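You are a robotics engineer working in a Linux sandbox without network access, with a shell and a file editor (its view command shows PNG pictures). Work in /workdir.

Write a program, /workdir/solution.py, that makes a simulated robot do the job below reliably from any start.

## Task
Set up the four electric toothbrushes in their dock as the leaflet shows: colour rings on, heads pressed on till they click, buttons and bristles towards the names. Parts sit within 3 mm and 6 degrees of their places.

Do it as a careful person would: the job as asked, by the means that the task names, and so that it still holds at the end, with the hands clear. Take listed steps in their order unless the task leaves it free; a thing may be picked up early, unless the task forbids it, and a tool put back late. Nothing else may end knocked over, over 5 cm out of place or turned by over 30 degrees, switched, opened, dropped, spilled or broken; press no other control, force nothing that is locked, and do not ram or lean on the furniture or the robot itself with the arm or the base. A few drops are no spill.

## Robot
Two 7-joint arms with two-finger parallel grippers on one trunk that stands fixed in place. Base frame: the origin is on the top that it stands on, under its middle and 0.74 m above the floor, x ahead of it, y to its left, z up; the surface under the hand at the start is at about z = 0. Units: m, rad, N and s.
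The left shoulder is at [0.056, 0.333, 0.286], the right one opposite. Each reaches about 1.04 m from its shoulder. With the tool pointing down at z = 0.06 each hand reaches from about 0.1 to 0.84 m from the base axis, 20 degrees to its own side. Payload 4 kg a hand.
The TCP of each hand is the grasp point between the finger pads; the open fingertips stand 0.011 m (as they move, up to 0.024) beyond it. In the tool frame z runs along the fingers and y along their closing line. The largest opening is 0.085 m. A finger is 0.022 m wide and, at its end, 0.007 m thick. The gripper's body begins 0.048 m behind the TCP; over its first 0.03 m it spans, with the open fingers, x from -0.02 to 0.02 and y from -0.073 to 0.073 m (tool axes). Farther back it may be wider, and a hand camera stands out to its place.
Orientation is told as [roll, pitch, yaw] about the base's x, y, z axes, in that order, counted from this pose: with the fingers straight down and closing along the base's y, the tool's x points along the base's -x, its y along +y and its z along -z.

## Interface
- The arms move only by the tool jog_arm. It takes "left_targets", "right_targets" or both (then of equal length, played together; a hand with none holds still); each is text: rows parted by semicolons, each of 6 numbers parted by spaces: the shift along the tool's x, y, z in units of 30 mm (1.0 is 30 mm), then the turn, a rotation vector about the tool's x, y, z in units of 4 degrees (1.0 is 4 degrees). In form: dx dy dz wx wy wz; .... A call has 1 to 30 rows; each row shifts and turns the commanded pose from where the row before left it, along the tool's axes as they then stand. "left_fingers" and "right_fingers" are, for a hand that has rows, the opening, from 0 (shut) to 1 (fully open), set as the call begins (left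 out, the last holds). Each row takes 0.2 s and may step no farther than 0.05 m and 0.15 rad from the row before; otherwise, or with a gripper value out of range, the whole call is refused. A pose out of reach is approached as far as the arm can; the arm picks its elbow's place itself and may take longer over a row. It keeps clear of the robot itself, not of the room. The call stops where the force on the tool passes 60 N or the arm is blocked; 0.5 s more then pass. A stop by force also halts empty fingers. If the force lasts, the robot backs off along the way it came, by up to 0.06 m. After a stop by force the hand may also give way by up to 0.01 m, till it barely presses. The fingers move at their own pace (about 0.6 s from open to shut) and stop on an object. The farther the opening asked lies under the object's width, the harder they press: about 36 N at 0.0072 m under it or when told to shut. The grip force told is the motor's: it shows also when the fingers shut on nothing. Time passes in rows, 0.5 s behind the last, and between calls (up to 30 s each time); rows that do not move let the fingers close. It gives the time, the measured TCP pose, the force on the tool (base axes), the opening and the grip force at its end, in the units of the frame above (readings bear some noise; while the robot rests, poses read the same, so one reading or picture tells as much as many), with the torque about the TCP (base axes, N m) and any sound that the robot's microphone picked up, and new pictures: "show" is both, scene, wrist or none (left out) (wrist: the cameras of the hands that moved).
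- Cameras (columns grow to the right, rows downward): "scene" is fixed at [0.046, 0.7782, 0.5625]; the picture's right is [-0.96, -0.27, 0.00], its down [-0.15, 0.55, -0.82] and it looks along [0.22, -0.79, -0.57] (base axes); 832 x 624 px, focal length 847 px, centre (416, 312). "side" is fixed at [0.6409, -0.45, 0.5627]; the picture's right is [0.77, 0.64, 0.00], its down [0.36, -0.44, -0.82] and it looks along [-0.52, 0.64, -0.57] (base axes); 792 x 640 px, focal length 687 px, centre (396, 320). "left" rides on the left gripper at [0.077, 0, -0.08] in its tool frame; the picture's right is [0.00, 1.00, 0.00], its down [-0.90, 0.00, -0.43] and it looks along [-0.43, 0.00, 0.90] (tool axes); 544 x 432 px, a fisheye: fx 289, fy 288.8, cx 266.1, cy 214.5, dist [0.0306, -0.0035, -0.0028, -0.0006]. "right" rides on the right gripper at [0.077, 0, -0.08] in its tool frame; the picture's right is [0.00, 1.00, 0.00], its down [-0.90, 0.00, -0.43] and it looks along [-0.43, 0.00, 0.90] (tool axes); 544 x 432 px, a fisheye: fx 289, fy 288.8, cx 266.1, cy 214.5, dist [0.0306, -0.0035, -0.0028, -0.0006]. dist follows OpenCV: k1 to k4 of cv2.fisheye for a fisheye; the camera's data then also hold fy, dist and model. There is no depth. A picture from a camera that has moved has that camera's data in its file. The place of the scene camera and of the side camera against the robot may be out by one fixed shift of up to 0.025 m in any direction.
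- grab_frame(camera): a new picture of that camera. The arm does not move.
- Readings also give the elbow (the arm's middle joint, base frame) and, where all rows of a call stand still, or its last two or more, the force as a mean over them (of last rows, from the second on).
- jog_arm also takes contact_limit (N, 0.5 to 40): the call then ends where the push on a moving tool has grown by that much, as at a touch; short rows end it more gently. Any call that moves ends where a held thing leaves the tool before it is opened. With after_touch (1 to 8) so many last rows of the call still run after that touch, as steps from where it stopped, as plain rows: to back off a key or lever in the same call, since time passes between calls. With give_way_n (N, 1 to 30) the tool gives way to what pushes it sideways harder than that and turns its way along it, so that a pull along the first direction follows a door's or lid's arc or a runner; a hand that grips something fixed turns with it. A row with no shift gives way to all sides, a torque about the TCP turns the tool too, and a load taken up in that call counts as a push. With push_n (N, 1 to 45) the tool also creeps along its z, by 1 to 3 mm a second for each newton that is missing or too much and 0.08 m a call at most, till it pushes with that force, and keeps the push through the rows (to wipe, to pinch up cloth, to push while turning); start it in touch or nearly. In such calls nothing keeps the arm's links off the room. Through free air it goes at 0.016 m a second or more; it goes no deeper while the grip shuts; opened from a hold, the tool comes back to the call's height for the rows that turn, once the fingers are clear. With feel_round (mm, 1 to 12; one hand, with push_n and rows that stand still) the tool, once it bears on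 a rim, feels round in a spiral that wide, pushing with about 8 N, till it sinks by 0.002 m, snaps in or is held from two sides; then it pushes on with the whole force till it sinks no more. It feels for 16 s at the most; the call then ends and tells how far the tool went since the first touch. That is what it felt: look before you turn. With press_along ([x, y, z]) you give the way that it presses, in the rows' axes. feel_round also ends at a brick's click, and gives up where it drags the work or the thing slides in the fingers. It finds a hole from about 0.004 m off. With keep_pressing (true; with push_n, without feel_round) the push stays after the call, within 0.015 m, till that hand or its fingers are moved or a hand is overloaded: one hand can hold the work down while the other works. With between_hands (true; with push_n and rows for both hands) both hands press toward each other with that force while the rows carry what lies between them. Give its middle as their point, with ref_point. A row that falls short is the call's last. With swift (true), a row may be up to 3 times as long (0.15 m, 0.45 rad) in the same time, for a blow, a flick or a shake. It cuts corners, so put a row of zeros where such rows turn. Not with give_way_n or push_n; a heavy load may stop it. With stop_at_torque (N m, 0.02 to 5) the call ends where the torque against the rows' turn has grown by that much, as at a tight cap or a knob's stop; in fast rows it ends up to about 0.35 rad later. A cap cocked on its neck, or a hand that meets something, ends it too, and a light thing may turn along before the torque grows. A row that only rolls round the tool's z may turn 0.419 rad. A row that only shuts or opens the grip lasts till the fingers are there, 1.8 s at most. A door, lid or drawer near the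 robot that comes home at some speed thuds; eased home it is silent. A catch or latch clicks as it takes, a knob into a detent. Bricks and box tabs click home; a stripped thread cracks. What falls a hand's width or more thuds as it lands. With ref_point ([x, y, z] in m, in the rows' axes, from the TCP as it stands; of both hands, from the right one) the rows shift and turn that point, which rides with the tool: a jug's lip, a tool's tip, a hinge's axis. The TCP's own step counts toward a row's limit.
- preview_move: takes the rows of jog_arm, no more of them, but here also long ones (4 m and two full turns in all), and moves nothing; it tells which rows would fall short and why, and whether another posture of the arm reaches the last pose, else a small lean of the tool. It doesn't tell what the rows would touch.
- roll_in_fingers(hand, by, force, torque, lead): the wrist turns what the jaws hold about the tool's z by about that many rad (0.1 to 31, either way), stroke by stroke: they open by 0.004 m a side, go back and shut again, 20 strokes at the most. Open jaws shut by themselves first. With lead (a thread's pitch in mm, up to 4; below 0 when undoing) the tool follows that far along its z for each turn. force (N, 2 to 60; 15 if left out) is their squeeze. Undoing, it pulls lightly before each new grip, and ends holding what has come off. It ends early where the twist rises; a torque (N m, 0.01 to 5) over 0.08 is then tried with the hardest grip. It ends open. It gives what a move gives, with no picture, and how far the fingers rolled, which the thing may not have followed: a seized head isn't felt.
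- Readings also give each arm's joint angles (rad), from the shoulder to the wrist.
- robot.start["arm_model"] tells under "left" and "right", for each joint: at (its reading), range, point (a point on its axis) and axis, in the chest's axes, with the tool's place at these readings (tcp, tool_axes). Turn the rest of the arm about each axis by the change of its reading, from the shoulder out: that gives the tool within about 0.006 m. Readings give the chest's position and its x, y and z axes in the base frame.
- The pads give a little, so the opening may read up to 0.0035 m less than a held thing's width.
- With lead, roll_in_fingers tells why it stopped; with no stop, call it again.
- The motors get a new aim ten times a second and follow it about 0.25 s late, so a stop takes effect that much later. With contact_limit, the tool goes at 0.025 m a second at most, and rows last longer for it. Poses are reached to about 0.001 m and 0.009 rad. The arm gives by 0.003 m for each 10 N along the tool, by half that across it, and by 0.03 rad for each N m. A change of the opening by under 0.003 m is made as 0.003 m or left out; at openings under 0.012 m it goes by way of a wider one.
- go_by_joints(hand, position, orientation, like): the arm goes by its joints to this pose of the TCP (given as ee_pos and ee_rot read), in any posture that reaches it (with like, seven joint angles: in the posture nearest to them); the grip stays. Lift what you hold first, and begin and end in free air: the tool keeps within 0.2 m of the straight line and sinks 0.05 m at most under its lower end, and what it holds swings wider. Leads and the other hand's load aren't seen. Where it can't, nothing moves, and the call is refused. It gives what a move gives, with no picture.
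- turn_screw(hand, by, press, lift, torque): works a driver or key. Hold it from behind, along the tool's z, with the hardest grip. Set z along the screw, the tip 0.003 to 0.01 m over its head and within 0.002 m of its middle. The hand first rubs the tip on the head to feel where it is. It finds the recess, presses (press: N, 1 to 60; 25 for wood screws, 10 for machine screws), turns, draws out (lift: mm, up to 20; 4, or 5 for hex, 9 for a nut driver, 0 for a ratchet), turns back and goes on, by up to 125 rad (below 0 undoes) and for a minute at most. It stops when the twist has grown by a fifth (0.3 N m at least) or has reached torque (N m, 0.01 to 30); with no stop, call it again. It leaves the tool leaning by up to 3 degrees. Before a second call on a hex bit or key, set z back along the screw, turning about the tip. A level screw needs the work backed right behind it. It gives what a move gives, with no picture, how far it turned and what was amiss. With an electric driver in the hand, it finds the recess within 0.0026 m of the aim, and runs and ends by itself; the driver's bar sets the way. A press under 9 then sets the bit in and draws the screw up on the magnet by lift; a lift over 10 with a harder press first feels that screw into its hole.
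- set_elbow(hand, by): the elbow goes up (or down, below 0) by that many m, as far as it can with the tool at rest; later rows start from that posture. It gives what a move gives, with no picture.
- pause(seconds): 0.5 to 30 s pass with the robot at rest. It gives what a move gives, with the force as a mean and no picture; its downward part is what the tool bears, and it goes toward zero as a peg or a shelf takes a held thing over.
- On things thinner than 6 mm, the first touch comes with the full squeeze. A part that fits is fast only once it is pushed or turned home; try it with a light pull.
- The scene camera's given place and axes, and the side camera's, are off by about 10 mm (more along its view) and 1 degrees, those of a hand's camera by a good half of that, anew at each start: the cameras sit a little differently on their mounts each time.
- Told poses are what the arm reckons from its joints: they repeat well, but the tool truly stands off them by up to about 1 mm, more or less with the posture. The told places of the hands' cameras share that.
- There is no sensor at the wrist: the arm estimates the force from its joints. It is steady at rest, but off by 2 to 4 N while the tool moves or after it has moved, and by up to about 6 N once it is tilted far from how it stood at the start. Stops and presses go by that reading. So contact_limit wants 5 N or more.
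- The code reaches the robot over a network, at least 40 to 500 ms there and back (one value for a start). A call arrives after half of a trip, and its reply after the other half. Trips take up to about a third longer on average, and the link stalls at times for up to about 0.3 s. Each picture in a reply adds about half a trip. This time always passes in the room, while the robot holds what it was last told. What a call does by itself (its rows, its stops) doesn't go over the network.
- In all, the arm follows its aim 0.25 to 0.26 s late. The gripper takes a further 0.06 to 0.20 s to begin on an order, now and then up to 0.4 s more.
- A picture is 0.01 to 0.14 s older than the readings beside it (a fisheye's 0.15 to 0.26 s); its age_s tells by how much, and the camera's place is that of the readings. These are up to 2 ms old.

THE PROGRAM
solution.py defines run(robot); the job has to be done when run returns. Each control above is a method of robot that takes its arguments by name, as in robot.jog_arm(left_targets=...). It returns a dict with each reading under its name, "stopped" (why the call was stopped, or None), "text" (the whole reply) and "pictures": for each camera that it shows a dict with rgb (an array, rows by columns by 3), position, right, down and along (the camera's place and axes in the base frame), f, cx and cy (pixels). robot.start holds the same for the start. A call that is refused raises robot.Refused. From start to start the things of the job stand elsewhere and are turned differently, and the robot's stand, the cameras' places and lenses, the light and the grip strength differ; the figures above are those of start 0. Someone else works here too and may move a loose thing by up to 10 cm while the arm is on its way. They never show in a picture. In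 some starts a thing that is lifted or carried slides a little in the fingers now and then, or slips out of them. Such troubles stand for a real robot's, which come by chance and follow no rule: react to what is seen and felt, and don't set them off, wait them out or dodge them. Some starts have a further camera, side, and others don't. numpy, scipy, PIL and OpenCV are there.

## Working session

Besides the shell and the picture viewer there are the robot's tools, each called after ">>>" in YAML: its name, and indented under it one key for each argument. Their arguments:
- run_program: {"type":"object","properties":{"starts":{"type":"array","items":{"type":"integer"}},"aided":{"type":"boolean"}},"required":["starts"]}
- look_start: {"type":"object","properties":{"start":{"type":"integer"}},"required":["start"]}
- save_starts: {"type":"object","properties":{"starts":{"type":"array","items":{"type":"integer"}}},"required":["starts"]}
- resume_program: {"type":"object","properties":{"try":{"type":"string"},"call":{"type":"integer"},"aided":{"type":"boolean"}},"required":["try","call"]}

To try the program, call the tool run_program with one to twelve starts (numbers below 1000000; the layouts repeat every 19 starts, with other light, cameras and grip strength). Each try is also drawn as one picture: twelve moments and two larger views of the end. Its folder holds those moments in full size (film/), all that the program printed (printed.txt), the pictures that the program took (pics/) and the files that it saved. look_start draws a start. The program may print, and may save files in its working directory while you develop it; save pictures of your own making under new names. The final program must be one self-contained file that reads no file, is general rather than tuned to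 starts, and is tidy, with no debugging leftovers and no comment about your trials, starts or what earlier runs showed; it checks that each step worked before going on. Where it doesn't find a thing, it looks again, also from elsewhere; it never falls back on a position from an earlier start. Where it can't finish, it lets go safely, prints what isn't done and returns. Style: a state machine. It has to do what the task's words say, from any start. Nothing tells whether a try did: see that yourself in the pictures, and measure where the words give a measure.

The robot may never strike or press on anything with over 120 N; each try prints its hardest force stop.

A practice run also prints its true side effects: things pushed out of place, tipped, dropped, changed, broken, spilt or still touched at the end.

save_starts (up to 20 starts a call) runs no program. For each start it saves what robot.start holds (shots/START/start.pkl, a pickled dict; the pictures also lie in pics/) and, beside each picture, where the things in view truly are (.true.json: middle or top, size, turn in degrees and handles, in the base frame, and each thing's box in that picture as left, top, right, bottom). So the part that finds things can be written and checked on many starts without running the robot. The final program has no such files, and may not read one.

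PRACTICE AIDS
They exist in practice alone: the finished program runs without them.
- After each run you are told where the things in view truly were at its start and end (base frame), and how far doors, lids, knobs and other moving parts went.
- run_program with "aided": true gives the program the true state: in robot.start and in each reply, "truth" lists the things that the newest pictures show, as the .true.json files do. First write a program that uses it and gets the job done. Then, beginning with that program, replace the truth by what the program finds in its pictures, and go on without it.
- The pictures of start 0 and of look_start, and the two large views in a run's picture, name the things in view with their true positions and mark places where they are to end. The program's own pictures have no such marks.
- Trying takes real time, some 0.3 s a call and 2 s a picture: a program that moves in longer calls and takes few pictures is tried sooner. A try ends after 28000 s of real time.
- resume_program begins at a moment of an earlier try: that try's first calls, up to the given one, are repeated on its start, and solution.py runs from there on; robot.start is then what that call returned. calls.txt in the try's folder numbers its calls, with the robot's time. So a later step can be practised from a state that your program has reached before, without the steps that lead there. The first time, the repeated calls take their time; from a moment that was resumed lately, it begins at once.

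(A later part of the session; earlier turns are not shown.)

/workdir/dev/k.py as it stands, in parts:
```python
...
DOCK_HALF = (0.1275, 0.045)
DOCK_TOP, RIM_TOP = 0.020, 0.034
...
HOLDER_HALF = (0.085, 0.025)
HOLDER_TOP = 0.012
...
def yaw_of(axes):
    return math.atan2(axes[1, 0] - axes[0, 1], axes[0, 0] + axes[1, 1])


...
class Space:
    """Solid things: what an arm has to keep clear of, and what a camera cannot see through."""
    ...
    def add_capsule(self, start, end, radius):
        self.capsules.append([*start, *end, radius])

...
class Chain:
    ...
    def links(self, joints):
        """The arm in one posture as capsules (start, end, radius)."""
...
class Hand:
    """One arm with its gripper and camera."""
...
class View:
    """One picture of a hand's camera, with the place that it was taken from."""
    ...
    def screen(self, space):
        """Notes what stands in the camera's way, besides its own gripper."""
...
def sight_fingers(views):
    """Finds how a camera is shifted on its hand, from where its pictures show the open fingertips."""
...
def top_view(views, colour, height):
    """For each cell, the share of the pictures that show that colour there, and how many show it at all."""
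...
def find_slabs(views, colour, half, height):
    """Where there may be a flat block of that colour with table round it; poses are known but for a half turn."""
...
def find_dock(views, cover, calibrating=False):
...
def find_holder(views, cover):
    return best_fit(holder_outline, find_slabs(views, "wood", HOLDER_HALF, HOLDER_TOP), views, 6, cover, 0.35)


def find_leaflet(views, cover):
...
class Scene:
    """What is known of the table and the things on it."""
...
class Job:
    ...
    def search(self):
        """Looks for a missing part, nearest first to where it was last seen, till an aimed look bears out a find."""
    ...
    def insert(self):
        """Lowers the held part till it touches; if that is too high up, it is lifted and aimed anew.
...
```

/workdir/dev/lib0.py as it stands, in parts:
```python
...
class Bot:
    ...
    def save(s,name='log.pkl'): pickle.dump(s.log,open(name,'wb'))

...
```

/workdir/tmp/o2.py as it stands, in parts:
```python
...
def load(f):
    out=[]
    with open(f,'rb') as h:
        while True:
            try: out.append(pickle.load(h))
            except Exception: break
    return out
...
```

View /workdir/runs/045_start154/film.png

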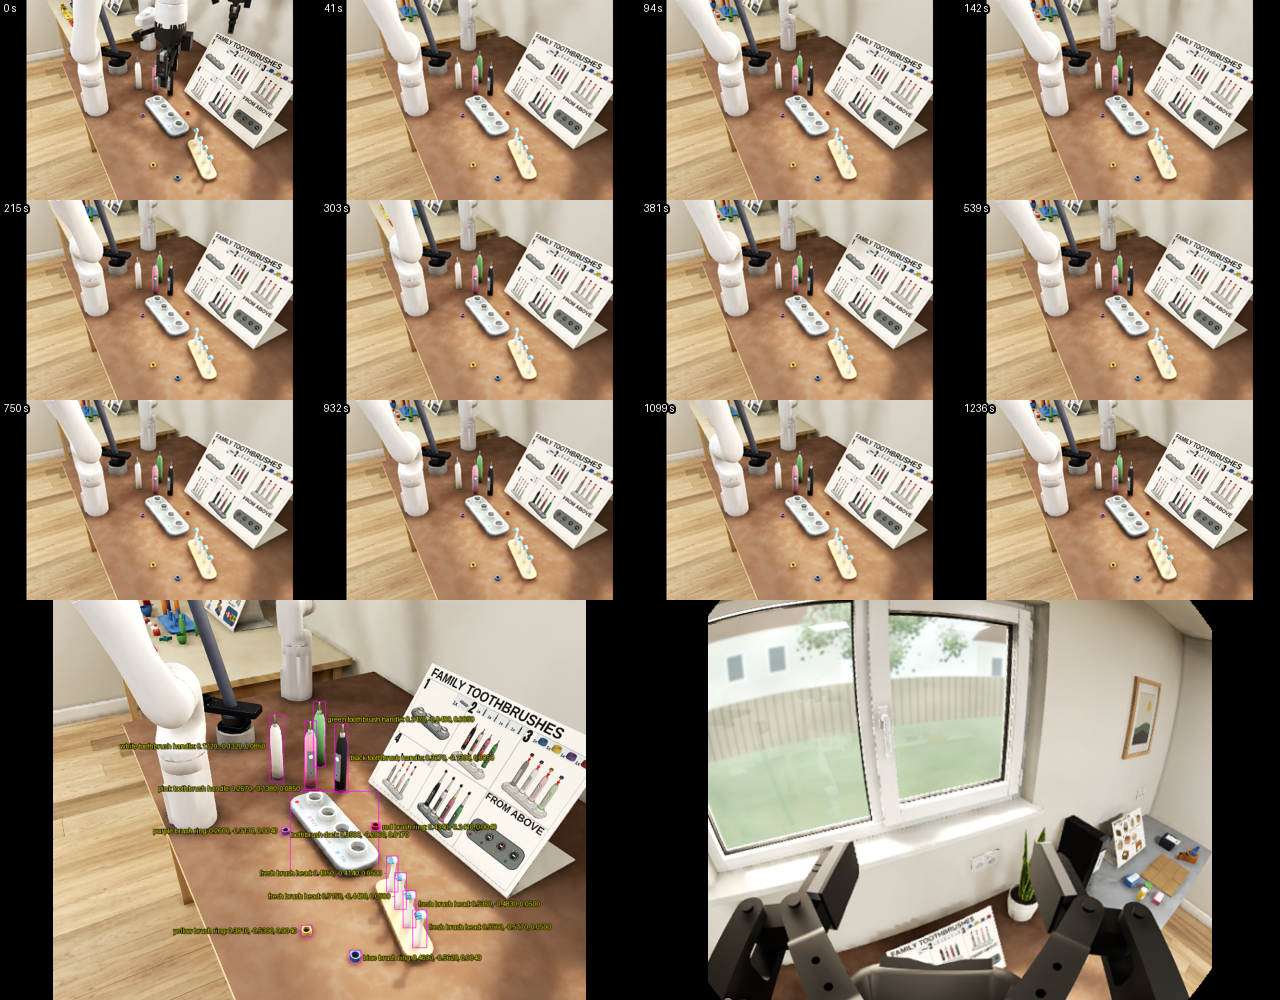

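```bash
cd /workdir; cat -n src/d_view.py; cat -n src/f_find.py; ls runs/045_start154/pics | head -30; ls runs/045_start154/pics | wc -l
```

```text
     1	
     2	
     3	# ---------------------------------------------------------------- pictures
     4	
     5	# Each colour as its hue, the leeway in hue (both in degrees), and its ranges of saturation and lightness.
     6	COLOURS = {
     7	    "table": (-38, 15, 0.19, 0.65, -1.4, 1.0),
     8	    "wood": (-72, 24, 0.11, 0.45, 0.25, 9),
     9	    "white": (0, 999, -1, 0.19, 0.10, 9),
    10	    "black": (0, 999, -1, 0.24, -9, -0.1),
    11	    "pink": (20, 18, 0.16, 9, -0.6, 9),
    12	    "green": (-138, 28, 0.22, 9, -1.0, 9),
    13	    "red": (-10, 14, 0.48, 9, -1.4, 0.7),
    14	    "purple": (50, 20, 0.24, 9, -1.0, 0.9),
    15	    "yellow": (-77, 17, 0.36, 9, -0.9, 1.0),
    16	    "blue": (120, 26, 0.16, 9, -1.0, 0.75),
    17	    "bristle": (158, 22, 0.17, 9, -0.9, 9),
    18	}
    19	# Weights under which the change in tint from a handle's body to its grey panel sums to more than 1.
    20	PANEL_STEPS = {"black": (0, 0, 2.4), "white": (0, 0, -5.9), "pink": (-7.8, -2.9, 0), "green": (5.3, 4.8, 0)}
    21	TABLE_TINT = np.array([0.27, -0.21, 0.0])
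    22	
    23	
    24	def ramp(value, width):
    25	    return np.clip(0.5 + value / width, 0, 1)
    26	
    27	
    28	def likeness(tints, colour):
    29	    """How well each tint matches the colour, from 0 to 1."""
    30	    hue, leeway, palest, fullest, darkest, lightest = COLOURS[colour]
    31	    red, blue, light = np.moveaxis(tints, -1, 0)
    32	    saturation = np.hypot(red, blue)
    33	    off = np.abs(np.degrees(wrap(np.arctan2(blue, red) - math.radians(hue))))
    34	    return (ramp(leeway - off, 8) * ramp(saturation - palest, 0.08) * ramp(fullest - saturation, 0.08)
    35	            * ramp(light - darkest, 0.3) * ramp(lightest - light, 0.3))
    36	
    37	
    38	class View:
    39	    """One picture of a hand's camera, with the place that it was taken from."""
    40	
    41	    def __init__(self, picture, hand):
    42	        self.hand = hand
    43	        self.rgb = np.asarray(picture["rgb"])
    44	        self.opening = hand.opening
    45	        self.focal = np.array([picture["f"], picture.get("fy", picture["f"])])
    46	        self.centre = np.array([picture["cx"], picture["cy"]])
    47	        self.bend = np.append(np.asarray(picture["dist"], float)[::-1], 1.0)
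    48	        axes = turn(turn_of(np.array([picture["right"], picture["down"], picture["along"]]).T @ CAMERA_AXES.T))
    49	        self.tool = picture["position"] - axes @ CAMERA_PLACE, axes
    50	        self.size = np.array(self.rgb.shape[1::-1])
    51	        self.light = cv2.GaussianBlur((self.rgb / np.float32(255)) ** 2.2, (0, 0), 0.7)
    52	        self.gripper = Space()
    53	        for middle, half in hand_boxes(hand.opening):
    54	            self.gripper.add_box(self.tool[0] + axes @ middle, axes, half)
    55	        self.lattice = grid(np.arange(0.0, self.size[1], 4), np.arange(0.0, self.size[0], 4))[:, ::-1]
    56	        self.screens = self.depth = self.tones = None
    57	
    58	    @property
    59	    def place(self):
    60	        shift, spin = self.hand.mount
    61	        return self.tool[0] + self.tool[1] @ (OPEN_TIP + shift + spin @ (CAMERA_PLACE - OPEN_TIP))
    62	
    63	    @property
    64	    def axes(self):
    65	        return self.tool[1] @ self.hand.mount[1] @ CAMERA_AXES
    66	
    67	    def project(self, points):
    68	        local = (points - self.place) @ self.axes
    69	        aside = length(local[..., :2]) + 1e-12
    70	        angle = np.minimum(np.arctan2(aside, local[..., 2]), 1.6)
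    71	        bent = angle * np.polyval(self.bend, angle ** 2)
    72	        return self.centre + self.focal * local[..., :2] * (bent / aside)[..., None]
    73	
    74	    def rays(self, pixels):
    75	        flat = (pixels - self.centre) / self.focal
    76	        angle = bent = length(flat) + 1e-12
    77	        for _ in range(5):
    78	            angle = bent / np.polyval(self.bend, angle ** 2)
    79	        local = np.concatenate([flat * (np.sin(angle) / bent)[..., None], np.cos(angle)[..., None]], -1)
    80	        return local @ self.axes.T
    81	
    82	    def shows(self, pixels, margin):
    83	        within = (pixels > margin).all(-1) & (pixels < self.size - 1 - margin).all(-1)
    84	        return within & (length((pixels - self.centre) / self.focal) < 1.08)
    85	
    86	    def on_level(self, pixels, height):
    87	        """Where the pixels' rays meet the level plane at that height."""
    88	        rays = self.rays(pixels)
    89	        return self.place + rays * ((height - self.place[2]) / np.minimum(rays[..., 2:], -0.02))
    90	
    91	    @staticmethod
    92	    def sample(image, pixels):
    93	        """The image's values at the pixels, zero outside of it."""
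    94	        flat = pixels.reshape(-1, 2).astype(np.float32)
    95	        padded = np.concatenate([flat, np.zeros((1024 - len(flat) % 1024, 2), np.float32)]).reshape(-1, 1024, 2)
    96	        values = cv2.remap(image, padded, None, cv2.INTER_LINEAR).reshape((-1,) + image.shape[2:])
    97	        return values[:len(flat)].reshape(pixels.shape[:-1] + image.shape[2:])
    98	
    99	    def screen(self, space):
   100	        """Notes what stands in the camera's way, besides its own gripper."""
   101	        depth = Space(space, self.gripper).depth(self.place, self.rays(self.lattice))
   102	        depth = np.where(self.shows(self.lattice, -1), np.minimum(depth, 3.0), 0).astype(np.float32)
   103	        self.depth = cv2.erode(depth.reshape(math.ceil(self.size[1] / 4), -1), np.ones((3, 3)))
   104	        self.screens = space
   105	        if self.tones is None:
   106	            self.tones = self._tones()
   107	
   108	    def past(self, space):
   109	        """The same picture, with more things in the camera's way."""
   110	        view = copy.copy(self)
   111	        view.screen(Space(self.screens, space))
   112	        return view
   113	
   114	    def _tones(self):
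   115	        """Red and blue against green, and lightness, with the table as the reference for the light's cast and strength.
   116	
   117	        Highlights are bleached, and have less of the cast.
   118	        """
   119	        logs = np.log(cv2.GaussianBlur(self.rgb.astype(np.float32), (0, 0), 0.7) + 8)
   120	        tint = np.dstack([logs[..., 0] - logs[..., 1], logs[..., 2] - logs[..., 1], logs.mean(-1)])
   121	        spots = self.on_level(self.lattice, 0.0)
   122	        values = tint[::4, ::4].reshape(-1, 3)[self.sees(spots) & (length(spots - WORKPLACE) < 0.45)]
   123	        brown = values[(values[:, 0] > 0.17) & (values[:, 1] < -0.1) & (np.abs(values[:, :2].sum(1)) < 0.22)]
   124	        if len(brown) > 300:
   125	            self.hand.table_tint = np.median(brown, 0)
   126	        unbleached = np.where([True, True, False], np.clip(2 * (5.55 - tint[..., 2:]), 0, 1), 1)
   127	        return (tint - unbleached * (self.hand.table_tint - TABLE_TINT)).astype(np.float32)
   128	
   129	    def sees(self, points):
   130	        return self.sample(self.depth, self.project(points) / 4) > length(points - self.place)
   131	
   132	    def tints(self, points):
   133	        return self.sample(self.tones, self.project(points))
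   134	
     1	
     2	
     3	# ---------------------------------------------------------------- finding things
     4	
     5	CELL = 0.005
     6	CELLS = grid(np.arange(-60, 200) * CELL, np.arange(-200, 200) * CELL, [0.0]).reshape(260, 400, 3)
     7	FLAT = (0.01, 0.01, 0.0003, 0.002, 0.002, 0.1)
     8	
     9	
    10	def cell_of(points):
    11	    """The row and column of the cell under each point."""
    12	    index = np.rint((points[..., :2] - CELLS[0, 0, :2]) / CELL).astype(int)
    13	    return tuple(np.moveaxis(np.clip(index, 0, np.array(CELLS.shape[:2]) - 1), -1, 0))
    14	
    15	
    16	def top_view(views, colour, height):
    17	    """For each cell, the share of the pictures that show that colour there, and how many show it at all."""
    18	    points = CELLS + height * UP
    19	    total, count = np.zeros((2,) + CELLS.shape[:2], np.float32)
    20	    for view in views:
    21	        seen = view.sees(points)
    22	        total[seen] += likeness(view.tints(points[seen]), colour)
    23	        count += seen
    24	    return (total + 0.02) / (count + 0.1), count
    25	
    26	
    27	def match(zones, span, count):
    28	    """The poses on the table at which each zone (image, x from, x to, y from, y to) lies best on its image."""
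    29	    half = int(max(max(map(abs, bounds)) for _, *bounds in zones) * 1.2 / CELL) + 2
    30	    offsets = grid(*[np.arange(-half, half + 1) * CELL] * 2, [0.0]).reshape(2 * half + 1, -1, 3)
    31	    best, yaws = np.zeros((2,) + CELLS.shape[:2])
    32	    for yaw in np.arange(0, span, math.radians(5)):
    33	        x, y, _ = np.moveaxis(offsets @ about_z(yaw), -1, 0)
    34	        score = 1.0
    35	        for image, left, right, near, far in zones:
    36	            kernel = ((x >= left) & (x <= right) & (y >= near) & (y <= far)).astype(np.float32)
    37	            score = score * cv2.filter2D(image, -1, kernel / kernel.sum(), borderType=cv2.BORDER_CONSTANT)
    38	        yaws[score > best] = yaw
    39	        best = np.maximum(best, score)
    40	    poses, least = [], max(0.01, 0.2 * best.max())
    41	    while len(poses) < count and best.max() > least:
    42	        cell = np.unravel_index(best.argmax(), best.shape)
    43	        poses.append((CELLS[cell], about_z(yaws[cell])))
    44	        best[length(CELLS - CELLS[cell]) < 0.06] = 0
    45	    return poses
    46	
    47	
    48	def best_fit(outline, poses, views, reach, cover, least):
    49	    """The pose of a thing on the table that the edges bear out best, if they do so well enough."""
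    50	    fits = [Fit(outline, pose, views, FLAT, reach, cover) for pose in poses]
    51	    fits = [fit for fit in fits if fit.support > least and fit.count > 30]
    52	    return max(fits, key=lambda fit: fit.support).pose if fits else None
    53	
    54	
    55	def find_slabs(views, colour, half, height):
    56	    """Where there may be a flat block of that colour with table round it; poses are known but for a half turn."""
    57	    inside, table = top_view(views, colour, height)[0], top_view(views, "table", height)[0]
    58	    around = (0.25 + 0.75 * table) * (1 - 0.6 * inside)
    59	    x, y = half
    60	    return match([(inside, 0.012 - x, 0, 0.007 - y, y - 0.007), (inside, 0, x - 0.012, 0.007 - y, y - 0.007),
    61	                  (around, -x, x, y + 0.006, y + 0.02), (around, -x, x, -y - 0.02, -y - 0.006),
    62	                  (around, x + 0.005, x + 0.02, -y, y), (around, -x - 0.02, -x - 0.005, -y, y)], math.pi, 4)
    63	
    64	
    65	def find_dock(views, cover, calibrating=False):
    66	    for pose in find_slabs(views, "white", DOCK_HALF, DOCK_TOP):
    67	        if calibrating:
    68	            pose = calibrate(views, dock_body_outline, pose, 14)
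    69	        else:
    70	            pose = Fit(dock_body_outline, pose, views, FLAT, 10, cover).pose
    71	        pose = best_fit(dock_outline, [pose, (pose[0], pose[1] @ about_z(math.pi))], views, 3, cover, 0.4)
    72	        if pose:
    73	            return calibrate(views, dock_outline, pose, 3) if calibrating else pose
    74	    return None
    75	
    76	
    77	def find_holder(views, cover):
    78	    return best_fit(holder_outline, find_slabs(views, "wood", HOLDER_HALF, HOLDER_TOP), views, 6, cover, 0.35)
    79	
    80	
    81	def find_leaflet(views, cover):
    82	    paper, table = top_view(views, "white", 0.0)[0], 0.1 + 0.9 * top_view(views, "table", 0.0)[0]
    83	    x = LEAFLET_HALF
    84	    zones = [(paper, 0.01 - x, -x / 2, 0.006, 0.06), (paper, x / 2, x - 0.01, 0.006, 0.06),
    85	             (table, -x, 0, -0.02, -0.005), (table, 0, x, -0.02, -0.005),
    86	             (table, x + 0.01, x + 0.04, -0.02, 0.02), (table, -x - 0.04, -x - 0.01, -0.02, 0.02)]
    87	    return best_fit(leaflet_outline, match(zones, 2 * math.pi, 1), views, 12, cover, 0.3)
    88	
    89	
    90	def find_wall(table, leaflet):
    91	    """The table's straight edge behind the leaflet: the way towards it, and its distance from the origin."""
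    92	    ways = apply(about_z(np.radians(np.arange(-30.0, 31))), leaflet[1][:, 1])
    93	    reach = CELLS[table][::3] @ ways.T
    94	    far = np.percentile(reach, 99.8, axis=0)
    95	    best = (reach > far - 0.04).sum(0).argmax()
    96	    return ways[best], far[best]
    97	
    98	
    99	def disc(radius):
   100	    return cv2.getStructuringElement(cv2.MORPH_ELLIPSE, (2 * round(radius / CELL) + 1,) * 2)
   101	
   102	
   103	def largest_patch(mask):
   104	    labels, _ = ndimage.label(cv2.morphologyEx(mask.astype(np.uint8), cv2.MORPH_OPEN, disc(0.01)))
   105	    return labels == 1 + np.bincount(labels.ravel(), minlength=2)[1:].argmax()
   106	
   107	
   108	def hull_of(mask):
   109	    corners = cv2.convexHull(cv2.findNonZero(mask.astype(np.uint8)))
   110	    return cv2.fillConvexPoly(np.zeros(mask.shape, np.uint8), corners, 1) > 0
000_left.json
000_left.png
000_right.json
000_right.png
000_scene.json
000_scene.png
000_side.json
000_side.png
007_right.json
007_right.png
008_right.json
008_right.png
012_right.json
012_right.png
014_right.json
014_right.png
015_right.json
015_right.png
017_right.json
017_right.png
023_left.json
023_left.png
024_left.json
024_left.png
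028_left.json
028_left.png
030_left.json
030_left.png
031_left.json
031_left.png
344
```

```bash
cd /workdir; cat tmp/n6.py | head -40; cat dev/replay.py | head -60; cat dev/data.py; cat -n src/e_fit.py
```

```text
import sys,pickle,json; sys.path.insert(0,'/workdir/dev')
import numpy as np, k
from k import *
from PIL import Image
class FH:
    def __init__(s,r): s.side=r['side']; s.mount=r['mount']; s.opening=r['width']; s.table_tint=np.array([0.31,-0.29,4.6])
def view(r,h=None):
    h=h or FH(r); h.opening=r['width']
    v=View(dict(r['pic'],rgb=np.array(Image.open(r['file']).convert('RGB'))),h); v.screen(camera_mast()); return v
D=pickle.load(open('held.pkl','rb'))
def extra():
    R='/workdir/runs/040_start134/pics/'; o=[]
    for cid,ns in enumerate(((326,328,330,334),(389,391,393),(422,424,426,430,447))):
        for n in ns:
            j=json.load(open(R+f'{n}_left.json'))
            o.append(dict(run='134',n=n,cid=cid,side='left',pic=j,file=R+f'{n}_left.png',width=0.0132,mount=(np.zeros(3),np.eye(3)),first=(np.array([0,0,0.085]),None),truth=None))
    return o
if __name__=='__main__':
    from itertools import groupby
    ims=[]
    for key,g in groupby(D,key=lambda r:(r['run'],r['cid'])):
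        g=list(g)[:3]
        if len(g)<3: continue
        row=[]
        for r in g:
            v=view(r); c=v.project(compose(compose(v.tool,r['first']),(DISC_AT*UP,np.eye(3)))[0]).astype(int)
            row.append(v.rgb[c[1]-30:c[1]+35,c[0]-25:c[0]+25])
        ims.append(np.hstack(row+[np.zeros((65,6,3),np.uint8)]))
    print(len(ims)); ims+= [0*ims[0]]*(-len(ims)%9)
    Image.fromarray(np.vstack([np.hstack(ims[i:i+9]) for i in range(0,len(ims),9)])).save('v1.png')
import pickle,os,cv2
RUN,A,B='024_start76',42,61
def run(robot):
    f=open(f'/workdir/runs/{RUN}/tap.pkl','rb'); os.makedirs('re',exist_ok=True); worst=0
    while True:
        n,name,kw,o=pickle.load(f)
        if n>B: break
        if n<=A or name=='preview_move' or isinstance(o,str): continue
        r=getattr(robot,name)(**kw); worst=max(worst,max(abs(a-b) for s in('left','right') for a,b in zip(r[s+'_ee_pos'],o[s+'_ee_pos'])))
        for c,p in r.get('pictures',{}).items(): cv2.imwrite(f're/{n}_{c}.png',p['rgb'][:,:,::-1])
    print('worst',worst)
import pickle,glob,os,sys,cv2,numpy as np
import k
from lay import truth as shot_truth
class FakeRobot:
    class Refused(Exception): pass
def entries(run):
    out=[]
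    with open(f'/workdir/runs/{run}/tap.pkl','rb') as f:
        while True:
            try: out.append(pickle.load(f))
            except Exception: break
    files=sorted(glob.glob(f'/workdir/runs/{run}/pics/*.png'),key=lambda f:int(os.path.basename(f).split('_')[0])); by={}
    for f in files: by.setdefault(os.path.basename(f).split('_')[1][:-4],[]).append(f)
    for n,name,kw,o in out:
        if isinstance(o,dict):
            for c,p in o.get('pictures',{}).items():
                p['file']=by[c].pop(0) if by.get(c) else None
                if os.path.exists(f'/workdir/runs/{run}/re/{n}_{c}.png'): p['file']=f'/workdir/runs/{run}/re/{n}_{c}.png'
    return out
def withrgb(o):
    o=dict(o); o['pictures']={c:dict(p,rgb=cv2.imread(p['file'])[:,:,::-1].copy()) for c,p in o.get('pictures',{}).items() if c in('left','right') and p['file']}; return o
def views(run,upto=10**9,only=None):
    E=entries(run); r=FakeRobot(); r.start=withrgb(E[0][3]); H={s:k.Hand(r,s) for s in('left','right')}; V=[]
    for n,name,kw,o in E[1:]:
        if n>upto: break
        if not isinstance(o,dict) or 'left_ee_pos' not in o: continue
        o=withrgb(o) if only is None or n in only else dict(o,pictures={})
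        for h in H.values(): h.note(o)
        for s,h in H.items():
            if s in o['pictures']:
                v=h.view; v.n=n; v.reply=o; v.robot=[l for g in H.values() for l in g.chain.links(g.joints)[:4 if g is h else 6]]; V.append(v)
    return H,V
def layout(run): return int(run.split('start')[1])%19
SURVEYS=sorted([os.path.basename(d) for d in glob.glob('/workdir/runs/00[78]_*')],key=layout)
def pose_of(t,foot=0.0): return np.array([*t['centre'][:2],foot]),k.about_z(np.radians(t['yaw']))
def overlay(view,edges_list=(),box=None,z=3,pts=()):
    if box is None:
        px=np.concatenate([e.pixels for e in edges_list]+[np.zeros((0,2))]+list(pts)); 
        if not len(px): px=view.centre[None]
        lo=np.maximum(px.min(0)-12,0).astype(int); hi=np.minimum(px.max(0)+12,view.size).astype(int); box=(*lo,*hi)
    x0,y0,x1,y1=box; im=cv2.resize(view.rgb[y0:y1,x0:x1,::-1],None,fx=z,fy=z,interpolation=cv2.INTER_CUBIC)
    def dot(p,c): cv2.circle(im,tuple((((p-[x0,y0])+0.5)*z*16-8).astype(int).tolist()),16,c,-1,cv2.LINE_AA,4)
    for e in edges_list:
        for p,o,f in zip(e.pixels,e.offset,e.found): dot(p,(0,255,0) if f and abs(o)<0.8 else (0,0,255))
    for P in pts:
        for p in P: dot(p,(255,255,0))
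    return im
def robot_space(v):
    sp=k.Space()
    for l in v.robot: sp.add_capsule(*l)
    sp.add_capsule([0,0,0.09],[-0.17,0,0.8],0.018); sp.add_capsule([0,0,0.01],[0,0,0.02],0.045); sp.add_box([-0.0175,0,0.075],np.eye(3),[0.0925,0.03,0.025])
    return sp
def err(p,p0,sym=360):
    if p is None: return 'NONE'
    a=(np.degrees(k.yaw_of(p[1])-k.yaw_of(p0[1]))+sym/2)%sym-sym/2
    return f'({(p[0][0]-p0[0][0])*1000:.1f},{(p[0][1]-p0[0][1])*1000:.1f},{a:.1f})'
def snaps(run):
    out={}
    with open(f'/workdir/runs/{run}/snap.pkl','rb') as f:
        while True:
            try: n,st=pickle.load(f); out[n]=st
            except Exception: break
    return out
def load(run,upto=10**9,only=None):
    """Views with .st (program state before the picture) and .truth."""
    H,V=views(run,upto,only); S=snaps(run); V=[v for v in V if v.n in S]
    for v in V:
        v.st=S[v.n]; v.truth=v.reply.get('truth'); v.arms=k.Space()
        for l in v.robot: v.arms.add_capsule(*l)
        v.screen(k.Space(v.arms,k.camera_mast()))
    for s,h in H.items():
        m=V[-1].st['mount'][s]
        if isinstance(m,tuple): h.mount=m
    if not isinstance(m,tuple): recal(H,[v for v in V if v.st['state']=='SURVEY'][:12])
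    for v in V: v.screen(k.Space(v.arms,k.camera_mast()))
    return H,V
def scene_at(H,v):
    sc=k.Scene(list(H.values())); st=v.st; sc.dock,sc.holder=st['dock'],st['holder']
    for p,d in zip(sc.parts,st['parts']): p.__dict__.update({a:(b.copy() if isinstance(b,np.ndarray) else b) for a,b in d.items() if a not in('probes','lying_probes','telltale','views')})
    if st['held'] is not None:
        sc.held=sc.parts[st['held']]; sc.held.pose=k.compose(v.tool,st['grip'])
    return sc
def true_pose(v,name):
    for t in v.truth:
        if t['name']==name: return pose_of(t,t['foot_top_z'][0])

def recal(H,S):
    for h in H.values(): h.mount=np.zeros(3),np.eye(3); k.sight_fingers([v for v in S if v.hand is h])
    return k.find_dock(S,None,True)
def survey_views(run):
    H,V=views(run); V=V[:12] if len(V)<40 else V
    for v in V:
        v.arms=k.Space()
        for l in v.robot: v.arms.add_capsule(*l)
        v.screen(k.Space(v.arms,k.camera_mast()))
    return H,V
     1	
     2	
     3	# ---------------------------------------------------------------- fitting shapes to edges
     4	#
     5	# An outline is a table with one row per edge point, in the thing's own frame: the point, the direction
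     6	# across the edge as seen from the eye, and the shade (1: darker outside, -1: brighter outside, 0: either).
     7	
     8	def crease(eye, points, along, outward, shade):
     9	    """The outline of an edge that is fixed on the thing."""
    10	    across = unit(np.cross(along, points - eye))
    11	    across *= np.sign((across * outward).sum(-1))[:, None]
    12	    return np.column_stack([points, across, np.full(len(points), shade)])
    13	
    14	
    15	def rim(eye, middle, radius, shade=0, count=32, facing=UP):
    16	    """The edge round a cylinder's end, as far as the cylinder itself does not hide it."""
    17	    spokes = circle(count) @ frame_along(facing).T
    18	    points = middle + radius * spokes
    19	    seen = (((eye - points) * spokes).sum(-1) > 0) | ((eye - middle) @ facing > 0)
    20	    return crease(eye, points, np.cross(facing, spokes), spokes, shade)[seen]
    21	
    22	
    23	def line(eye, start, end, outward, shade=0, count=20):
    24	    return crease(eye, np.linspace(start, end, count), np.subtract(end, start), outward, shade)
    25	
    26	
    27	def flanks(eye, profile, heights, shade=0):
    28	    """The silhouette of a turned body whose profile is given as rows of height and radius."""
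    29	    levels, radii = np.transpose(profile)
    30	    radius = np.interp(heights, levels, radii)
    31	    slope = (np.interp(heights + 0.001, levels, radii) - np.interp(heights - 0.001, levels, radii)) / 0.002
    32	    cosine = (radius + slope * (eye[2] - heights)) / max(length(eye[:2]), 1e-6)
    33	    seen = np.abs(cosine) < 0.97
    34	    angle = math.atan2(eye[1], eye[0]) + np.outer([1, -1], np.arccos(cosine[seen])).ravel()
    35	    radius, slope, heights = (np.tile(values[seen], 2) for values in (radius, slope, heights))
    36	    across = unit(np.column_stack([np.cos(angle), np.sin(angle), -slope]))
    37	    shades = np.full(len(angle), shade)
    38	    return np.column_stack([radius * np.cos(angle), radius * np.sin(angle), heights, across, shades])
    39	
    40	
    41	class Edges:
    42	    """The edges that one picture shows near a thing's outline."""
    43	
    44	    def __init__(self, view, outline, pose, reach, cover):
    45	        position, axes = pose
    46	        table = outline((view.place - position) @ axes)
    47	        points, across = position + table[:, :3] @ axes.T, table[:, 3:6] @ axes.T
    48	        pixels = view.project(points)
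    49	        seen = view.shows(pixels, 4)
    50	        if outline is not finger_outline:
    51	            seen &= ~view.gripper.hides(view.place, points + 0.001 * across)
    52	        if cover:
    53	            seen &= ~cover.hides(view.place, points)
    54	        points, across, pixels, shade = points[seen], across[seen], pixels[seen], table[seen, 6]
    55	        normal = (view.project(points + 1e-4 * across) - pixels) / 1e-4
    56	        self.view, self.points, self.pixels, self.normal = view, points, pixels, unit(normal)
    57	        self.gain = across * length(normal)[:, None]
    58	        self.offset, self.strength = self._search(shade, reach)
    59	        self.found = self.strength > 0.45
    60	
    61	    def _search(self, shade, reach):
    62	        steps = np.arange(-reach - 1, reach + 1.01, 0.25)
    63	        colours = self.view.sample(self.view.light, self.pixels[:, None] + self.normal[:, None] * steps[:, None])
    64	        fall = colours[:, :-4] - colours[:, 4:]
    65	        strength = np.where(shade[:, None] == 0, length(fall), shade[:, None] * fall.sum(-1) / math.sqrt(3))
    66	        left, middle, right, steps = strength[:, :-2], strength[:, 1:-1], strength[:, 2:], steps[3:-3]
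    67	        brightness = colours[:, 3:-3].mean(-1) + 0.004
    68	        peaks = np.where((middle >= left) & (middle > right), middle, 0) * 7 / brightness ** 0.75
    69	        best = (np.sqrt(np.abs(peaks)) * np.sign(peaks) * np.exp(-0.5 * (steps / reach) ** 2)).argmax(1)
    70	        left, middle, right, peak = (values[np.arange(len(best)), best] for values in (left, middle, right, peaks))
    71	        return steps[best] + 0.125 * (left - right) / np.minimum(left - 2 * middle + right, -1e-6), peak
    72	
    73	    def weights(self):
    74	        """How much each point's edge counts; points that crowd on one pixel count as one."""
    75	        crowd = (length(self.pixels[:, None] - self.pixels) < 1).sum(1)
    76	        return np.sqrt(np.maximum(self.strength, 0)) / crowd
    77	
    78	    def pose_columns(self, pivot, frame):
    79	        """How the outline moves in the picture as the thing shifts and turns along the frame's axes."""
    80	        return np.column_stack([self.gain @ frame, np.cross(self.points - pivot, self.gain) @ frame])
    81	
    82	
    83	def solve(columns, offsets, spread, gone, scale):
    84	    """The robust least squares step, under a prior of that spread from which the estimate has gone so far."""
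    85	    step = np.zeros(len(spread))
    86	    for width in (4 * scale, 2 * scale, scale, scale, scale):
    87	        weight = 1 / (1 + ((offsets - columns @ step) / width) ** 2) ** 2
    88	        information = columns.T @ (columns * weight[:, None]) + np.diag(spread ** -2.0)
    89	        step = np.linalg.solve(information, columns.T @ (weight * offsets) - gone / spread ** 2)
    90	    return step, information
    91	
    92	
    93	class Fit:
    94	    """A thing's pose, refined on the edges in some pictures.
    95	
    96	    spread tells how far the first guess may be off: shifts and turns along the frame's axes, about the pivot.
    97	    """
    98	
    99	    def __init__(self, outline, pose, views, spread, reach=4.0, cover=None, frame=np.eye(3), pivot=None):
   100	        position, axes = pose
   101	        pivot = position if pivot is None else pivot
   102	        gone = np.zeros(6)
   103	        self.pose = pose
   104	        for reach in np.geomspace(reach, 1.5, 5):
   105	            edges = [Edges(view, outline, self.pose, reach, cover) for view in views]
   106	            found = np.concatenate([e.found for e in edges])
   107	            columns = np.concatenate([e.pose_columns(pivot + frame @ gone[:3], frame) for e in edges])
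   108	            offsets = np.concatenate([e.offset for e in edges])
   109	            step, information = solve(columns[found], offsets[found], np.array(spread), gone, 0.4 * reach)
   110	            gone += step
   111	            spin = turn(frame @ gone[3:])
   112	            self.pose = pivot + frame @ gone[:3] + spin @ (position - pivot), spin @ axes
   113	        self.agrees = found & (np.abs(offsets - columns @ step) < 0.8)
   114	        self.count = int(self.agrees.sum())
   115	        self.strength = np.concatenate([e.weights() for e in edges])[self.agrees].sum()
   116	        self.shown = len(found)
   117	        self.support = self.count / max(self.shown, 1)
   118	        self.doubt = np.sqrt(np.diag(np.linalg.inv(information)))
   119	        self.edges, self.change = edges, gone
   120	
   121	
   122	def sight_fingers(views):
   123	    """Finds how a camera is shifted on its hand, from where its pictures show the open fingertips."""
   124	    view = copy.copy(views[0])
   125	    view.light = np.median([each.light for each in views], 0)
   126	    tips, axes = compose(view.tool, (OPEN_TIP, np.eye(3)))
   127	    guesses = grid(*[np.linspace(-0.018, 0.018, 7)] * 3)
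   128	    fits = [Fit(finger_outline, (view.tool[0] + axes @ guess, axes), [view], (0.008,) * 3 + (0.012,) * 3, 9, None,
   129	                axes, tips + axes @ guess) for guess in guesses]
   130	    best = np.argmax([fit.strength for fit in fits])
   131	    view.hand.mount = view.hand.mount[0] - guesses[best] - fits[best].change[:3], view.hand.mount[1]
   132	
   133	
   134	def calibrate(views, outline, pose, reach):
   135	    """Finds how the cameras are turned about the fingertips, and the pose of a thing that they show on the table."""
   136	    hands = list({view.hand.side: view.hand for view in views}.values())
   137	    spread = np.array([0.02, 0.02, 0.0005, 0.001, 0.001, 0.1] + [0.012] * 3 * len(hands))
   138	    for reach in np.geomspace(reach, 1.5, 7):
   139	        columns, offsets = [], []
   140	        for view in views:
   141	            edges = Edges(view, outline, pose, reach, None)
   142	            mount = -edges.pose_columns(*compose(view.tool, (OPEN_TIP, np.eye(3))))[:, 3:]
   143	            block = [edges.pose_columns(pose[0], np.eye(3))] + [mount * (hand is view.hand) for hand in hands]
   144	            columns.append(np.hstack(block)[edges.found])
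   145	            offsets.append(edges.offset[edges.found])
   146	        gone = np.concatenate([[0, 0, pose[0][2], *turn_of(pose[1] @ about_z(-yaw_of(pose[1])))[:2], 0]]
   147	                              + [turn_of(hand.mount[1]) for hand in hands])
   148	        step, _ = solve(np.concatenate(columns) / 3, np.concatenate(offsets) / 3, spread, gone, 0.4 * reach / 3)
   149	        pose = pose[0] + step[:3], turn(step[3:6]) @ pose[1]
   150	        for hand, change in zip(hands, step[6:].reshape(-1, 3)):
   151	            hand.mount = hand.mount[0], turn(change) @ hand.mount[1]
   152	    return pose
   153	
   154	
   155	def finger_outline(eye):
   156	    """The end and the far side of each open finger's pad."""
   157	    corners = [np.array([-0.0114, side * 0.043, 0.0105]) for side in (1, -1)]
   158	    ends = [line(eye, corner + (0.004, 0, 0), corner + (0.017, 0, 0), UP, -1, 10) for corner in corners]
   159	    sides = [line(eye, corner - 0.005 * UP, corner - 0.02 * UP, (-1, 0, 0), -1, 10) for corner in corners]
   160	    return np.concatenate(ends + sides)
   161	
   162	
   163	def dock_outline(eye):
   164	    parts = [rim(eye, dot, 0.0047, count=12) for dot in DOTS]
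   165	    for top in SOCKETS + UP * (RIM_TOP - DOCK_TOP):
   166	        parts += [rim(eye, top, 0.0186, 1), rim(eye, top, 0.0142, -1)]
   167	    return np.concatenate(parts)
   168	
   169	
   170	def slab_outline(eye, half, corner, height, shade=1):
   171	    """The silhouette of a flat block with rounded corners."""
   172	    spokes = np.concatenate([circle(24), np.repeat(circle(4), 14, 0)]).round(9)
   173	    slide = np.where(spokes == 0, np.append(np.zeros(24), np.tile(np.linspace(-1, 1, 14), 4))[:, None], np.sign(spokes))
   174	    points = slide * [half[0] - corner, half[1] - corner, 0] + corner * spokes
   175	    points[:, 2] = np.where(((eye - points) * spokes).sum(-1) > 0, 0.3 * height, 0.9 * height)
   176	    return crease(eye, points, np.cross(UP, spokes), spokes, shade)
   177	
   178	
   179	def dock_body_outline(eye):
   180	    return slab_outline(eye, DOCK_HALF, 0.027, DOCK_TOP)
   181	
   182	
   183	def handle_outline(eye):
   184	    return np.concatenate([flanks(eye, HANDLE_PROFILE, np.arange(0.006, 0.137, 0.004)),
   185	                           flanks(eye, ((0, 0.002), (1, 0.002)), np.linspace(0.155, 0.167, 6)),
   186	                           rim(eye, UP * 0.001, 0.0133, facing=-UP),
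   187	                           rim(eye, UP * SHOULDER, 0.009, count=24),
   188	                           rim(eye, UP * NECK_TOP, 0.0046, count=12)])
   189	
   190	
   191	def panel_outline(eye):
   192	    """The edges of the grey panel and the button on a handle's front."""
   193	    spokes = apply(about_z(np.linspace(-PANEL_ANGLE, PANEL_ANGLE, 8)), FRONT)
   194	    around = np.cross(UP, spokes)
   195	    heights = np.linspace(PANEL_FOOT + 0.004, PANEL_TOP - 0.004, 14)
   196	    edges = [crease(eye, 0.0136 * spokes[i] + np.outer(heights, UP), UP, around[i], 0) for i in (0, -1)]
   197	    edges += [crease(eye, 0.0136 * spokes[1:-1] + UP * z, around[1:-1], UP, 0) for z in (PANEL_FOOT, PANEL_TOP)]
   198	    table = np.concatenate(edges + [rim(eye, BUTTON, BUTTON_RADIUS, count=10, facing=FRONT)])
   199	    sight = eye - table[:, :3]
   200	    ahead = (unit(table[:, :2]) * sight[:, :2]).sum(1)
   201	    return table[(ahead > 0.2 * length(sight)) & (ahead > np.sqrt(0.7 * length(sight)) * length(sight[:, :2]))]
   202	
   203	
   204	def ring_outline(eye):
   205	    """A ring's silhouette and the edge of its hole; from near by, the edges that its bright top has as well."""
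   206	    spokes = circle(28)
   207	    near = spokes @ eye > RING_OUTER
   208	
   209	    def edge(radius, height, where, shade=0):
   210	        return crease(eye, radius * spokes + height * UP, np.cross(UP, spokes), spokes, shade)[where]
   211	
   212	    edges = [edge(RING_OUTER, RING_HEIGHT, ~near), edge(RING_INNER, RING_HEIGHT, near), edge(RING_OUTER, 0, near),
   213	             edge(RING_INNER, RING_HEIGHT, ~near, -1),
   214	             flanks(eye, ((0, RING_OUTER), (1, RING_OUTER)), np.linspace(0.002, 0.006, 3))]
   215	    if length(eye) < 0.16:
   216	        through = length(RING_INNER * spokes[:, :2] + eye[:2] * RING_HEIGHT / eye[2]) < RING_INNER - 0.001
   217	        edges += [edge(RING_OUTER, RING_HEIGHT, spokes @ eye > 0.6 * length(eye[:2]), 1), edge(RING_INNER, 0, through)]
   218	    return np.concatenate(edges)
   219	
   220	
   221	def head_outline(eye):
   222	    """The stem, and the disc with its tuft of bristles, which may hide some of the stem."""
   223	    disc, axes = UP * DISC_AT, frame_along(FRONT)
   224	    stem = np.concatenate([flanks(eye, HEAD_PROFILE, np.arange(0.002, 0.056, 0.003)),
   225	                           rim(eye, UP * 0.0005, 0.007, facing=-UP)])
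   226	    stem = stem[from_segment(disc + 0.004 * FRONT, stem[:, :3], eye) > DISC_RADIUS]
   227	    sides = flanks((eye - disc) @ axes, TUFT_PROFILE, np.array([-0.0005, 0.001, 0.0025, 0.0055, 0.007, 0.0085, 0.01]))
   228	    return np.concatenate([stem, np.column_stack([disc + sides[:, :3] @ axes.T, sides[:, 3:6] @ axes.T, sides[:, 6]]),
   229	                           rim(eye, disc - 0.003 * FRONT, 0.0062, count=20, facing=-FRONT),
   230	                           rim(eye, disc + 0.0035 * FRONT, DISC_RADIUS, count=20, facing=FRONT),
   231	                           rim(eye, disc + 0.011 * FRONT, 0.006, count=20, facing=FRONT)])
   232	
   233	
   234	def holder_outline(eye):
   235	    return slab_outline(eye, HOLDER_HALF, 0.018, HOLDER_TOP)
   236	
   237	
   238	def leaflet_outline(eye):
   239	    """The leaflet's frame lies in the middle of its lower edge."""
   240	    slope = np.array([0, LEAFLET_DEPTH, LEAFLET_TOP])
   241	    corner = np.array([LEAFLET_HALF, 0, 0.002])
   242	    sides = [line(eye, corner * (side, 1, 1), corner * (side, 1, 1) + 0.5 * slope, (side, 0, 0), 1) for side in (1, -1)]
   243	    return np.concatenate(sides + [line(eye, corner * (-1, 1, 1), corner, FRONT, 1, count=40)])
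```

```bash
cd /workdir; cat runs/045_start154/pics/007_right.json; echo; ls shots | tr '\n' ' '; sed -n 1,274p src/b_kin.py | grep -n "def \|^class "; cat > tmp/p0.py <<'EOF'
"""Survey pictures of any run, offline."""
import sys,pickle,json,glob,os,re; sys.path.insert(0,'/workdir/dev')
import numpy as np, k, cv2
from k import *
from PIL import Image
START=pickle.load(open(sorted(glob.glob('/workdir/shots/*/start.pkl'))[0],'rb'))
class R:
    start=dict(START,pictures={})
    class Refused(Exception): pass
def survey(run,first=0,count=12):
    H={s:Hand(R,s) for s in('left','right')}
    fs=sorted([f for f in glob.glob(f'/workdir/runs/{run}/pics/*.json') if re.search(r'/\d+_(left|right).json',f) and not os.path.basename(f).startswith('000')],key=lambda f:int(os.path.basename(f).split('_')[0]))[first:first+count]
    sc=Scene(list(H.values())); V=[]
    for f in fs:
        h=H[f.split('_')[-1][:-5]]; h.opening=0.0852
        v=View(dict(json.load(open(f)),rgb=np.array(Image.open(f[:-4]+'png').convert('RGB'))),h); v.file=f[:-4]+'png'
        v.arms=Space()
        for g in H.values():
            for l in g.chain.links(g.rest)[:2]: v.arms.add_capsule(*l)
        v.screen(Space(v.arms,sc.screens)); V.append(v)
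    return sc,V
def top(im): return (np.clip(im,0,1)*255).astype(np.uint8)[::-1,::-1]
def pp(p): return None if p is None else (p[0][:2].round(3).tolist(),round(math.degrees(yaw_of(p[1]))))
if __name__=='__main__':
    sc,V=survey(sys.argv[1])
    for h in sc.hands: sight_fingers([v for v in V if v.hand is h])
    print('dock',pp(find_dock(V,None,True)),'leaflet',pp(find_leaflet(V,None)),'holder',pp(find_holder(V,None)))
    print([pp(p) for p in find_slabs(V,'wood',HOLDER_HALF,HOLDER_TOP)],[pp(p) for p in find_slabs(V,'white',DOCK_HALF,DOCK_TOP)])
    ims=[v.rgb[::2,::2] for v in V]
    Image.fromarray(np.vstack([np.hstack(ims[i:i+4]) for i in (0,4,8)])).save('v1.png')
    Image.fromarray(np.hstack([top(top_view(V,c,z)[0]) for c,z in(('table',0),('wood',HOLDER_TOP),('white',DOCK_TOP))])).save('v2.png')
EOF
cd tmp; export OPENBLAS_NUM_THREADS=1; python p0.py 045_start154
```

```text
{"position": [0.266, -0.3388, 0.5341], "right": [-0.9739, 0.1351, -0.1826], "down": [0.0265, 0.866, 0.4993], "along": [0.2256, 0.4813, -0.847], "f": 289.0, "cx": 266.1, "cy": 214.5, "fy": 288.8, "dist": [0.0306, -0.0035, -0.0028, -0.0006], "model": "fisheye", "age_s": 0.205}
0 1 10 11 12 13 14 15 16 17 18 2 3 4 5 6 7 8 9 15:def hand_spheres(opening, leeway=0.0):
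29:def hand_boxes(opening):
40:def from_segment(points, start, end):
46:class Space:
49:    def __init__(self, *others):
54:    def add_capsule(self, start, end, radius):
57:    def add_box(self, middle, axes, half):
60:    def distance(self, points):
65:    def _distance(self, points):
80:    def depth(self, eye, rays):
98:    def hides(self, eye, points):
101:    def hand_room(self, position, axes, spheres):
108:class Chain:
111:    def __init__(self, start, side):
127:    def forward(self, joints):
141:    def follow(self, joints, position, axes, rounds=2):
152:    def slack(self, joints):
156:    def postures(self, position, axes):
179:    def _angles(matrix, flip):
185:    def links(self, joints):
194:    def arm_room(self, joints, space, spheres=HAND_BULK):
206:    def room(self, joints, space, spheres):
212:    def stations(self, position, axes, lift, space, spheres):
241:    def route(self, start, goal, space, spheres):
245:        def clear(a, b):
267:    def _raised(self, joints):
dock ([0.349, -0.287], -45) leaflet ([0.539, -0.226], -42) holder None
[([0.5, -0.29], 150), ([0.615, -0.405], 115), ([0.545, -0.34], 115), ([0.4, -0.48], 165)] [([0.35, -0.285], 135), ([0.545, -0.49], 130)]
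```

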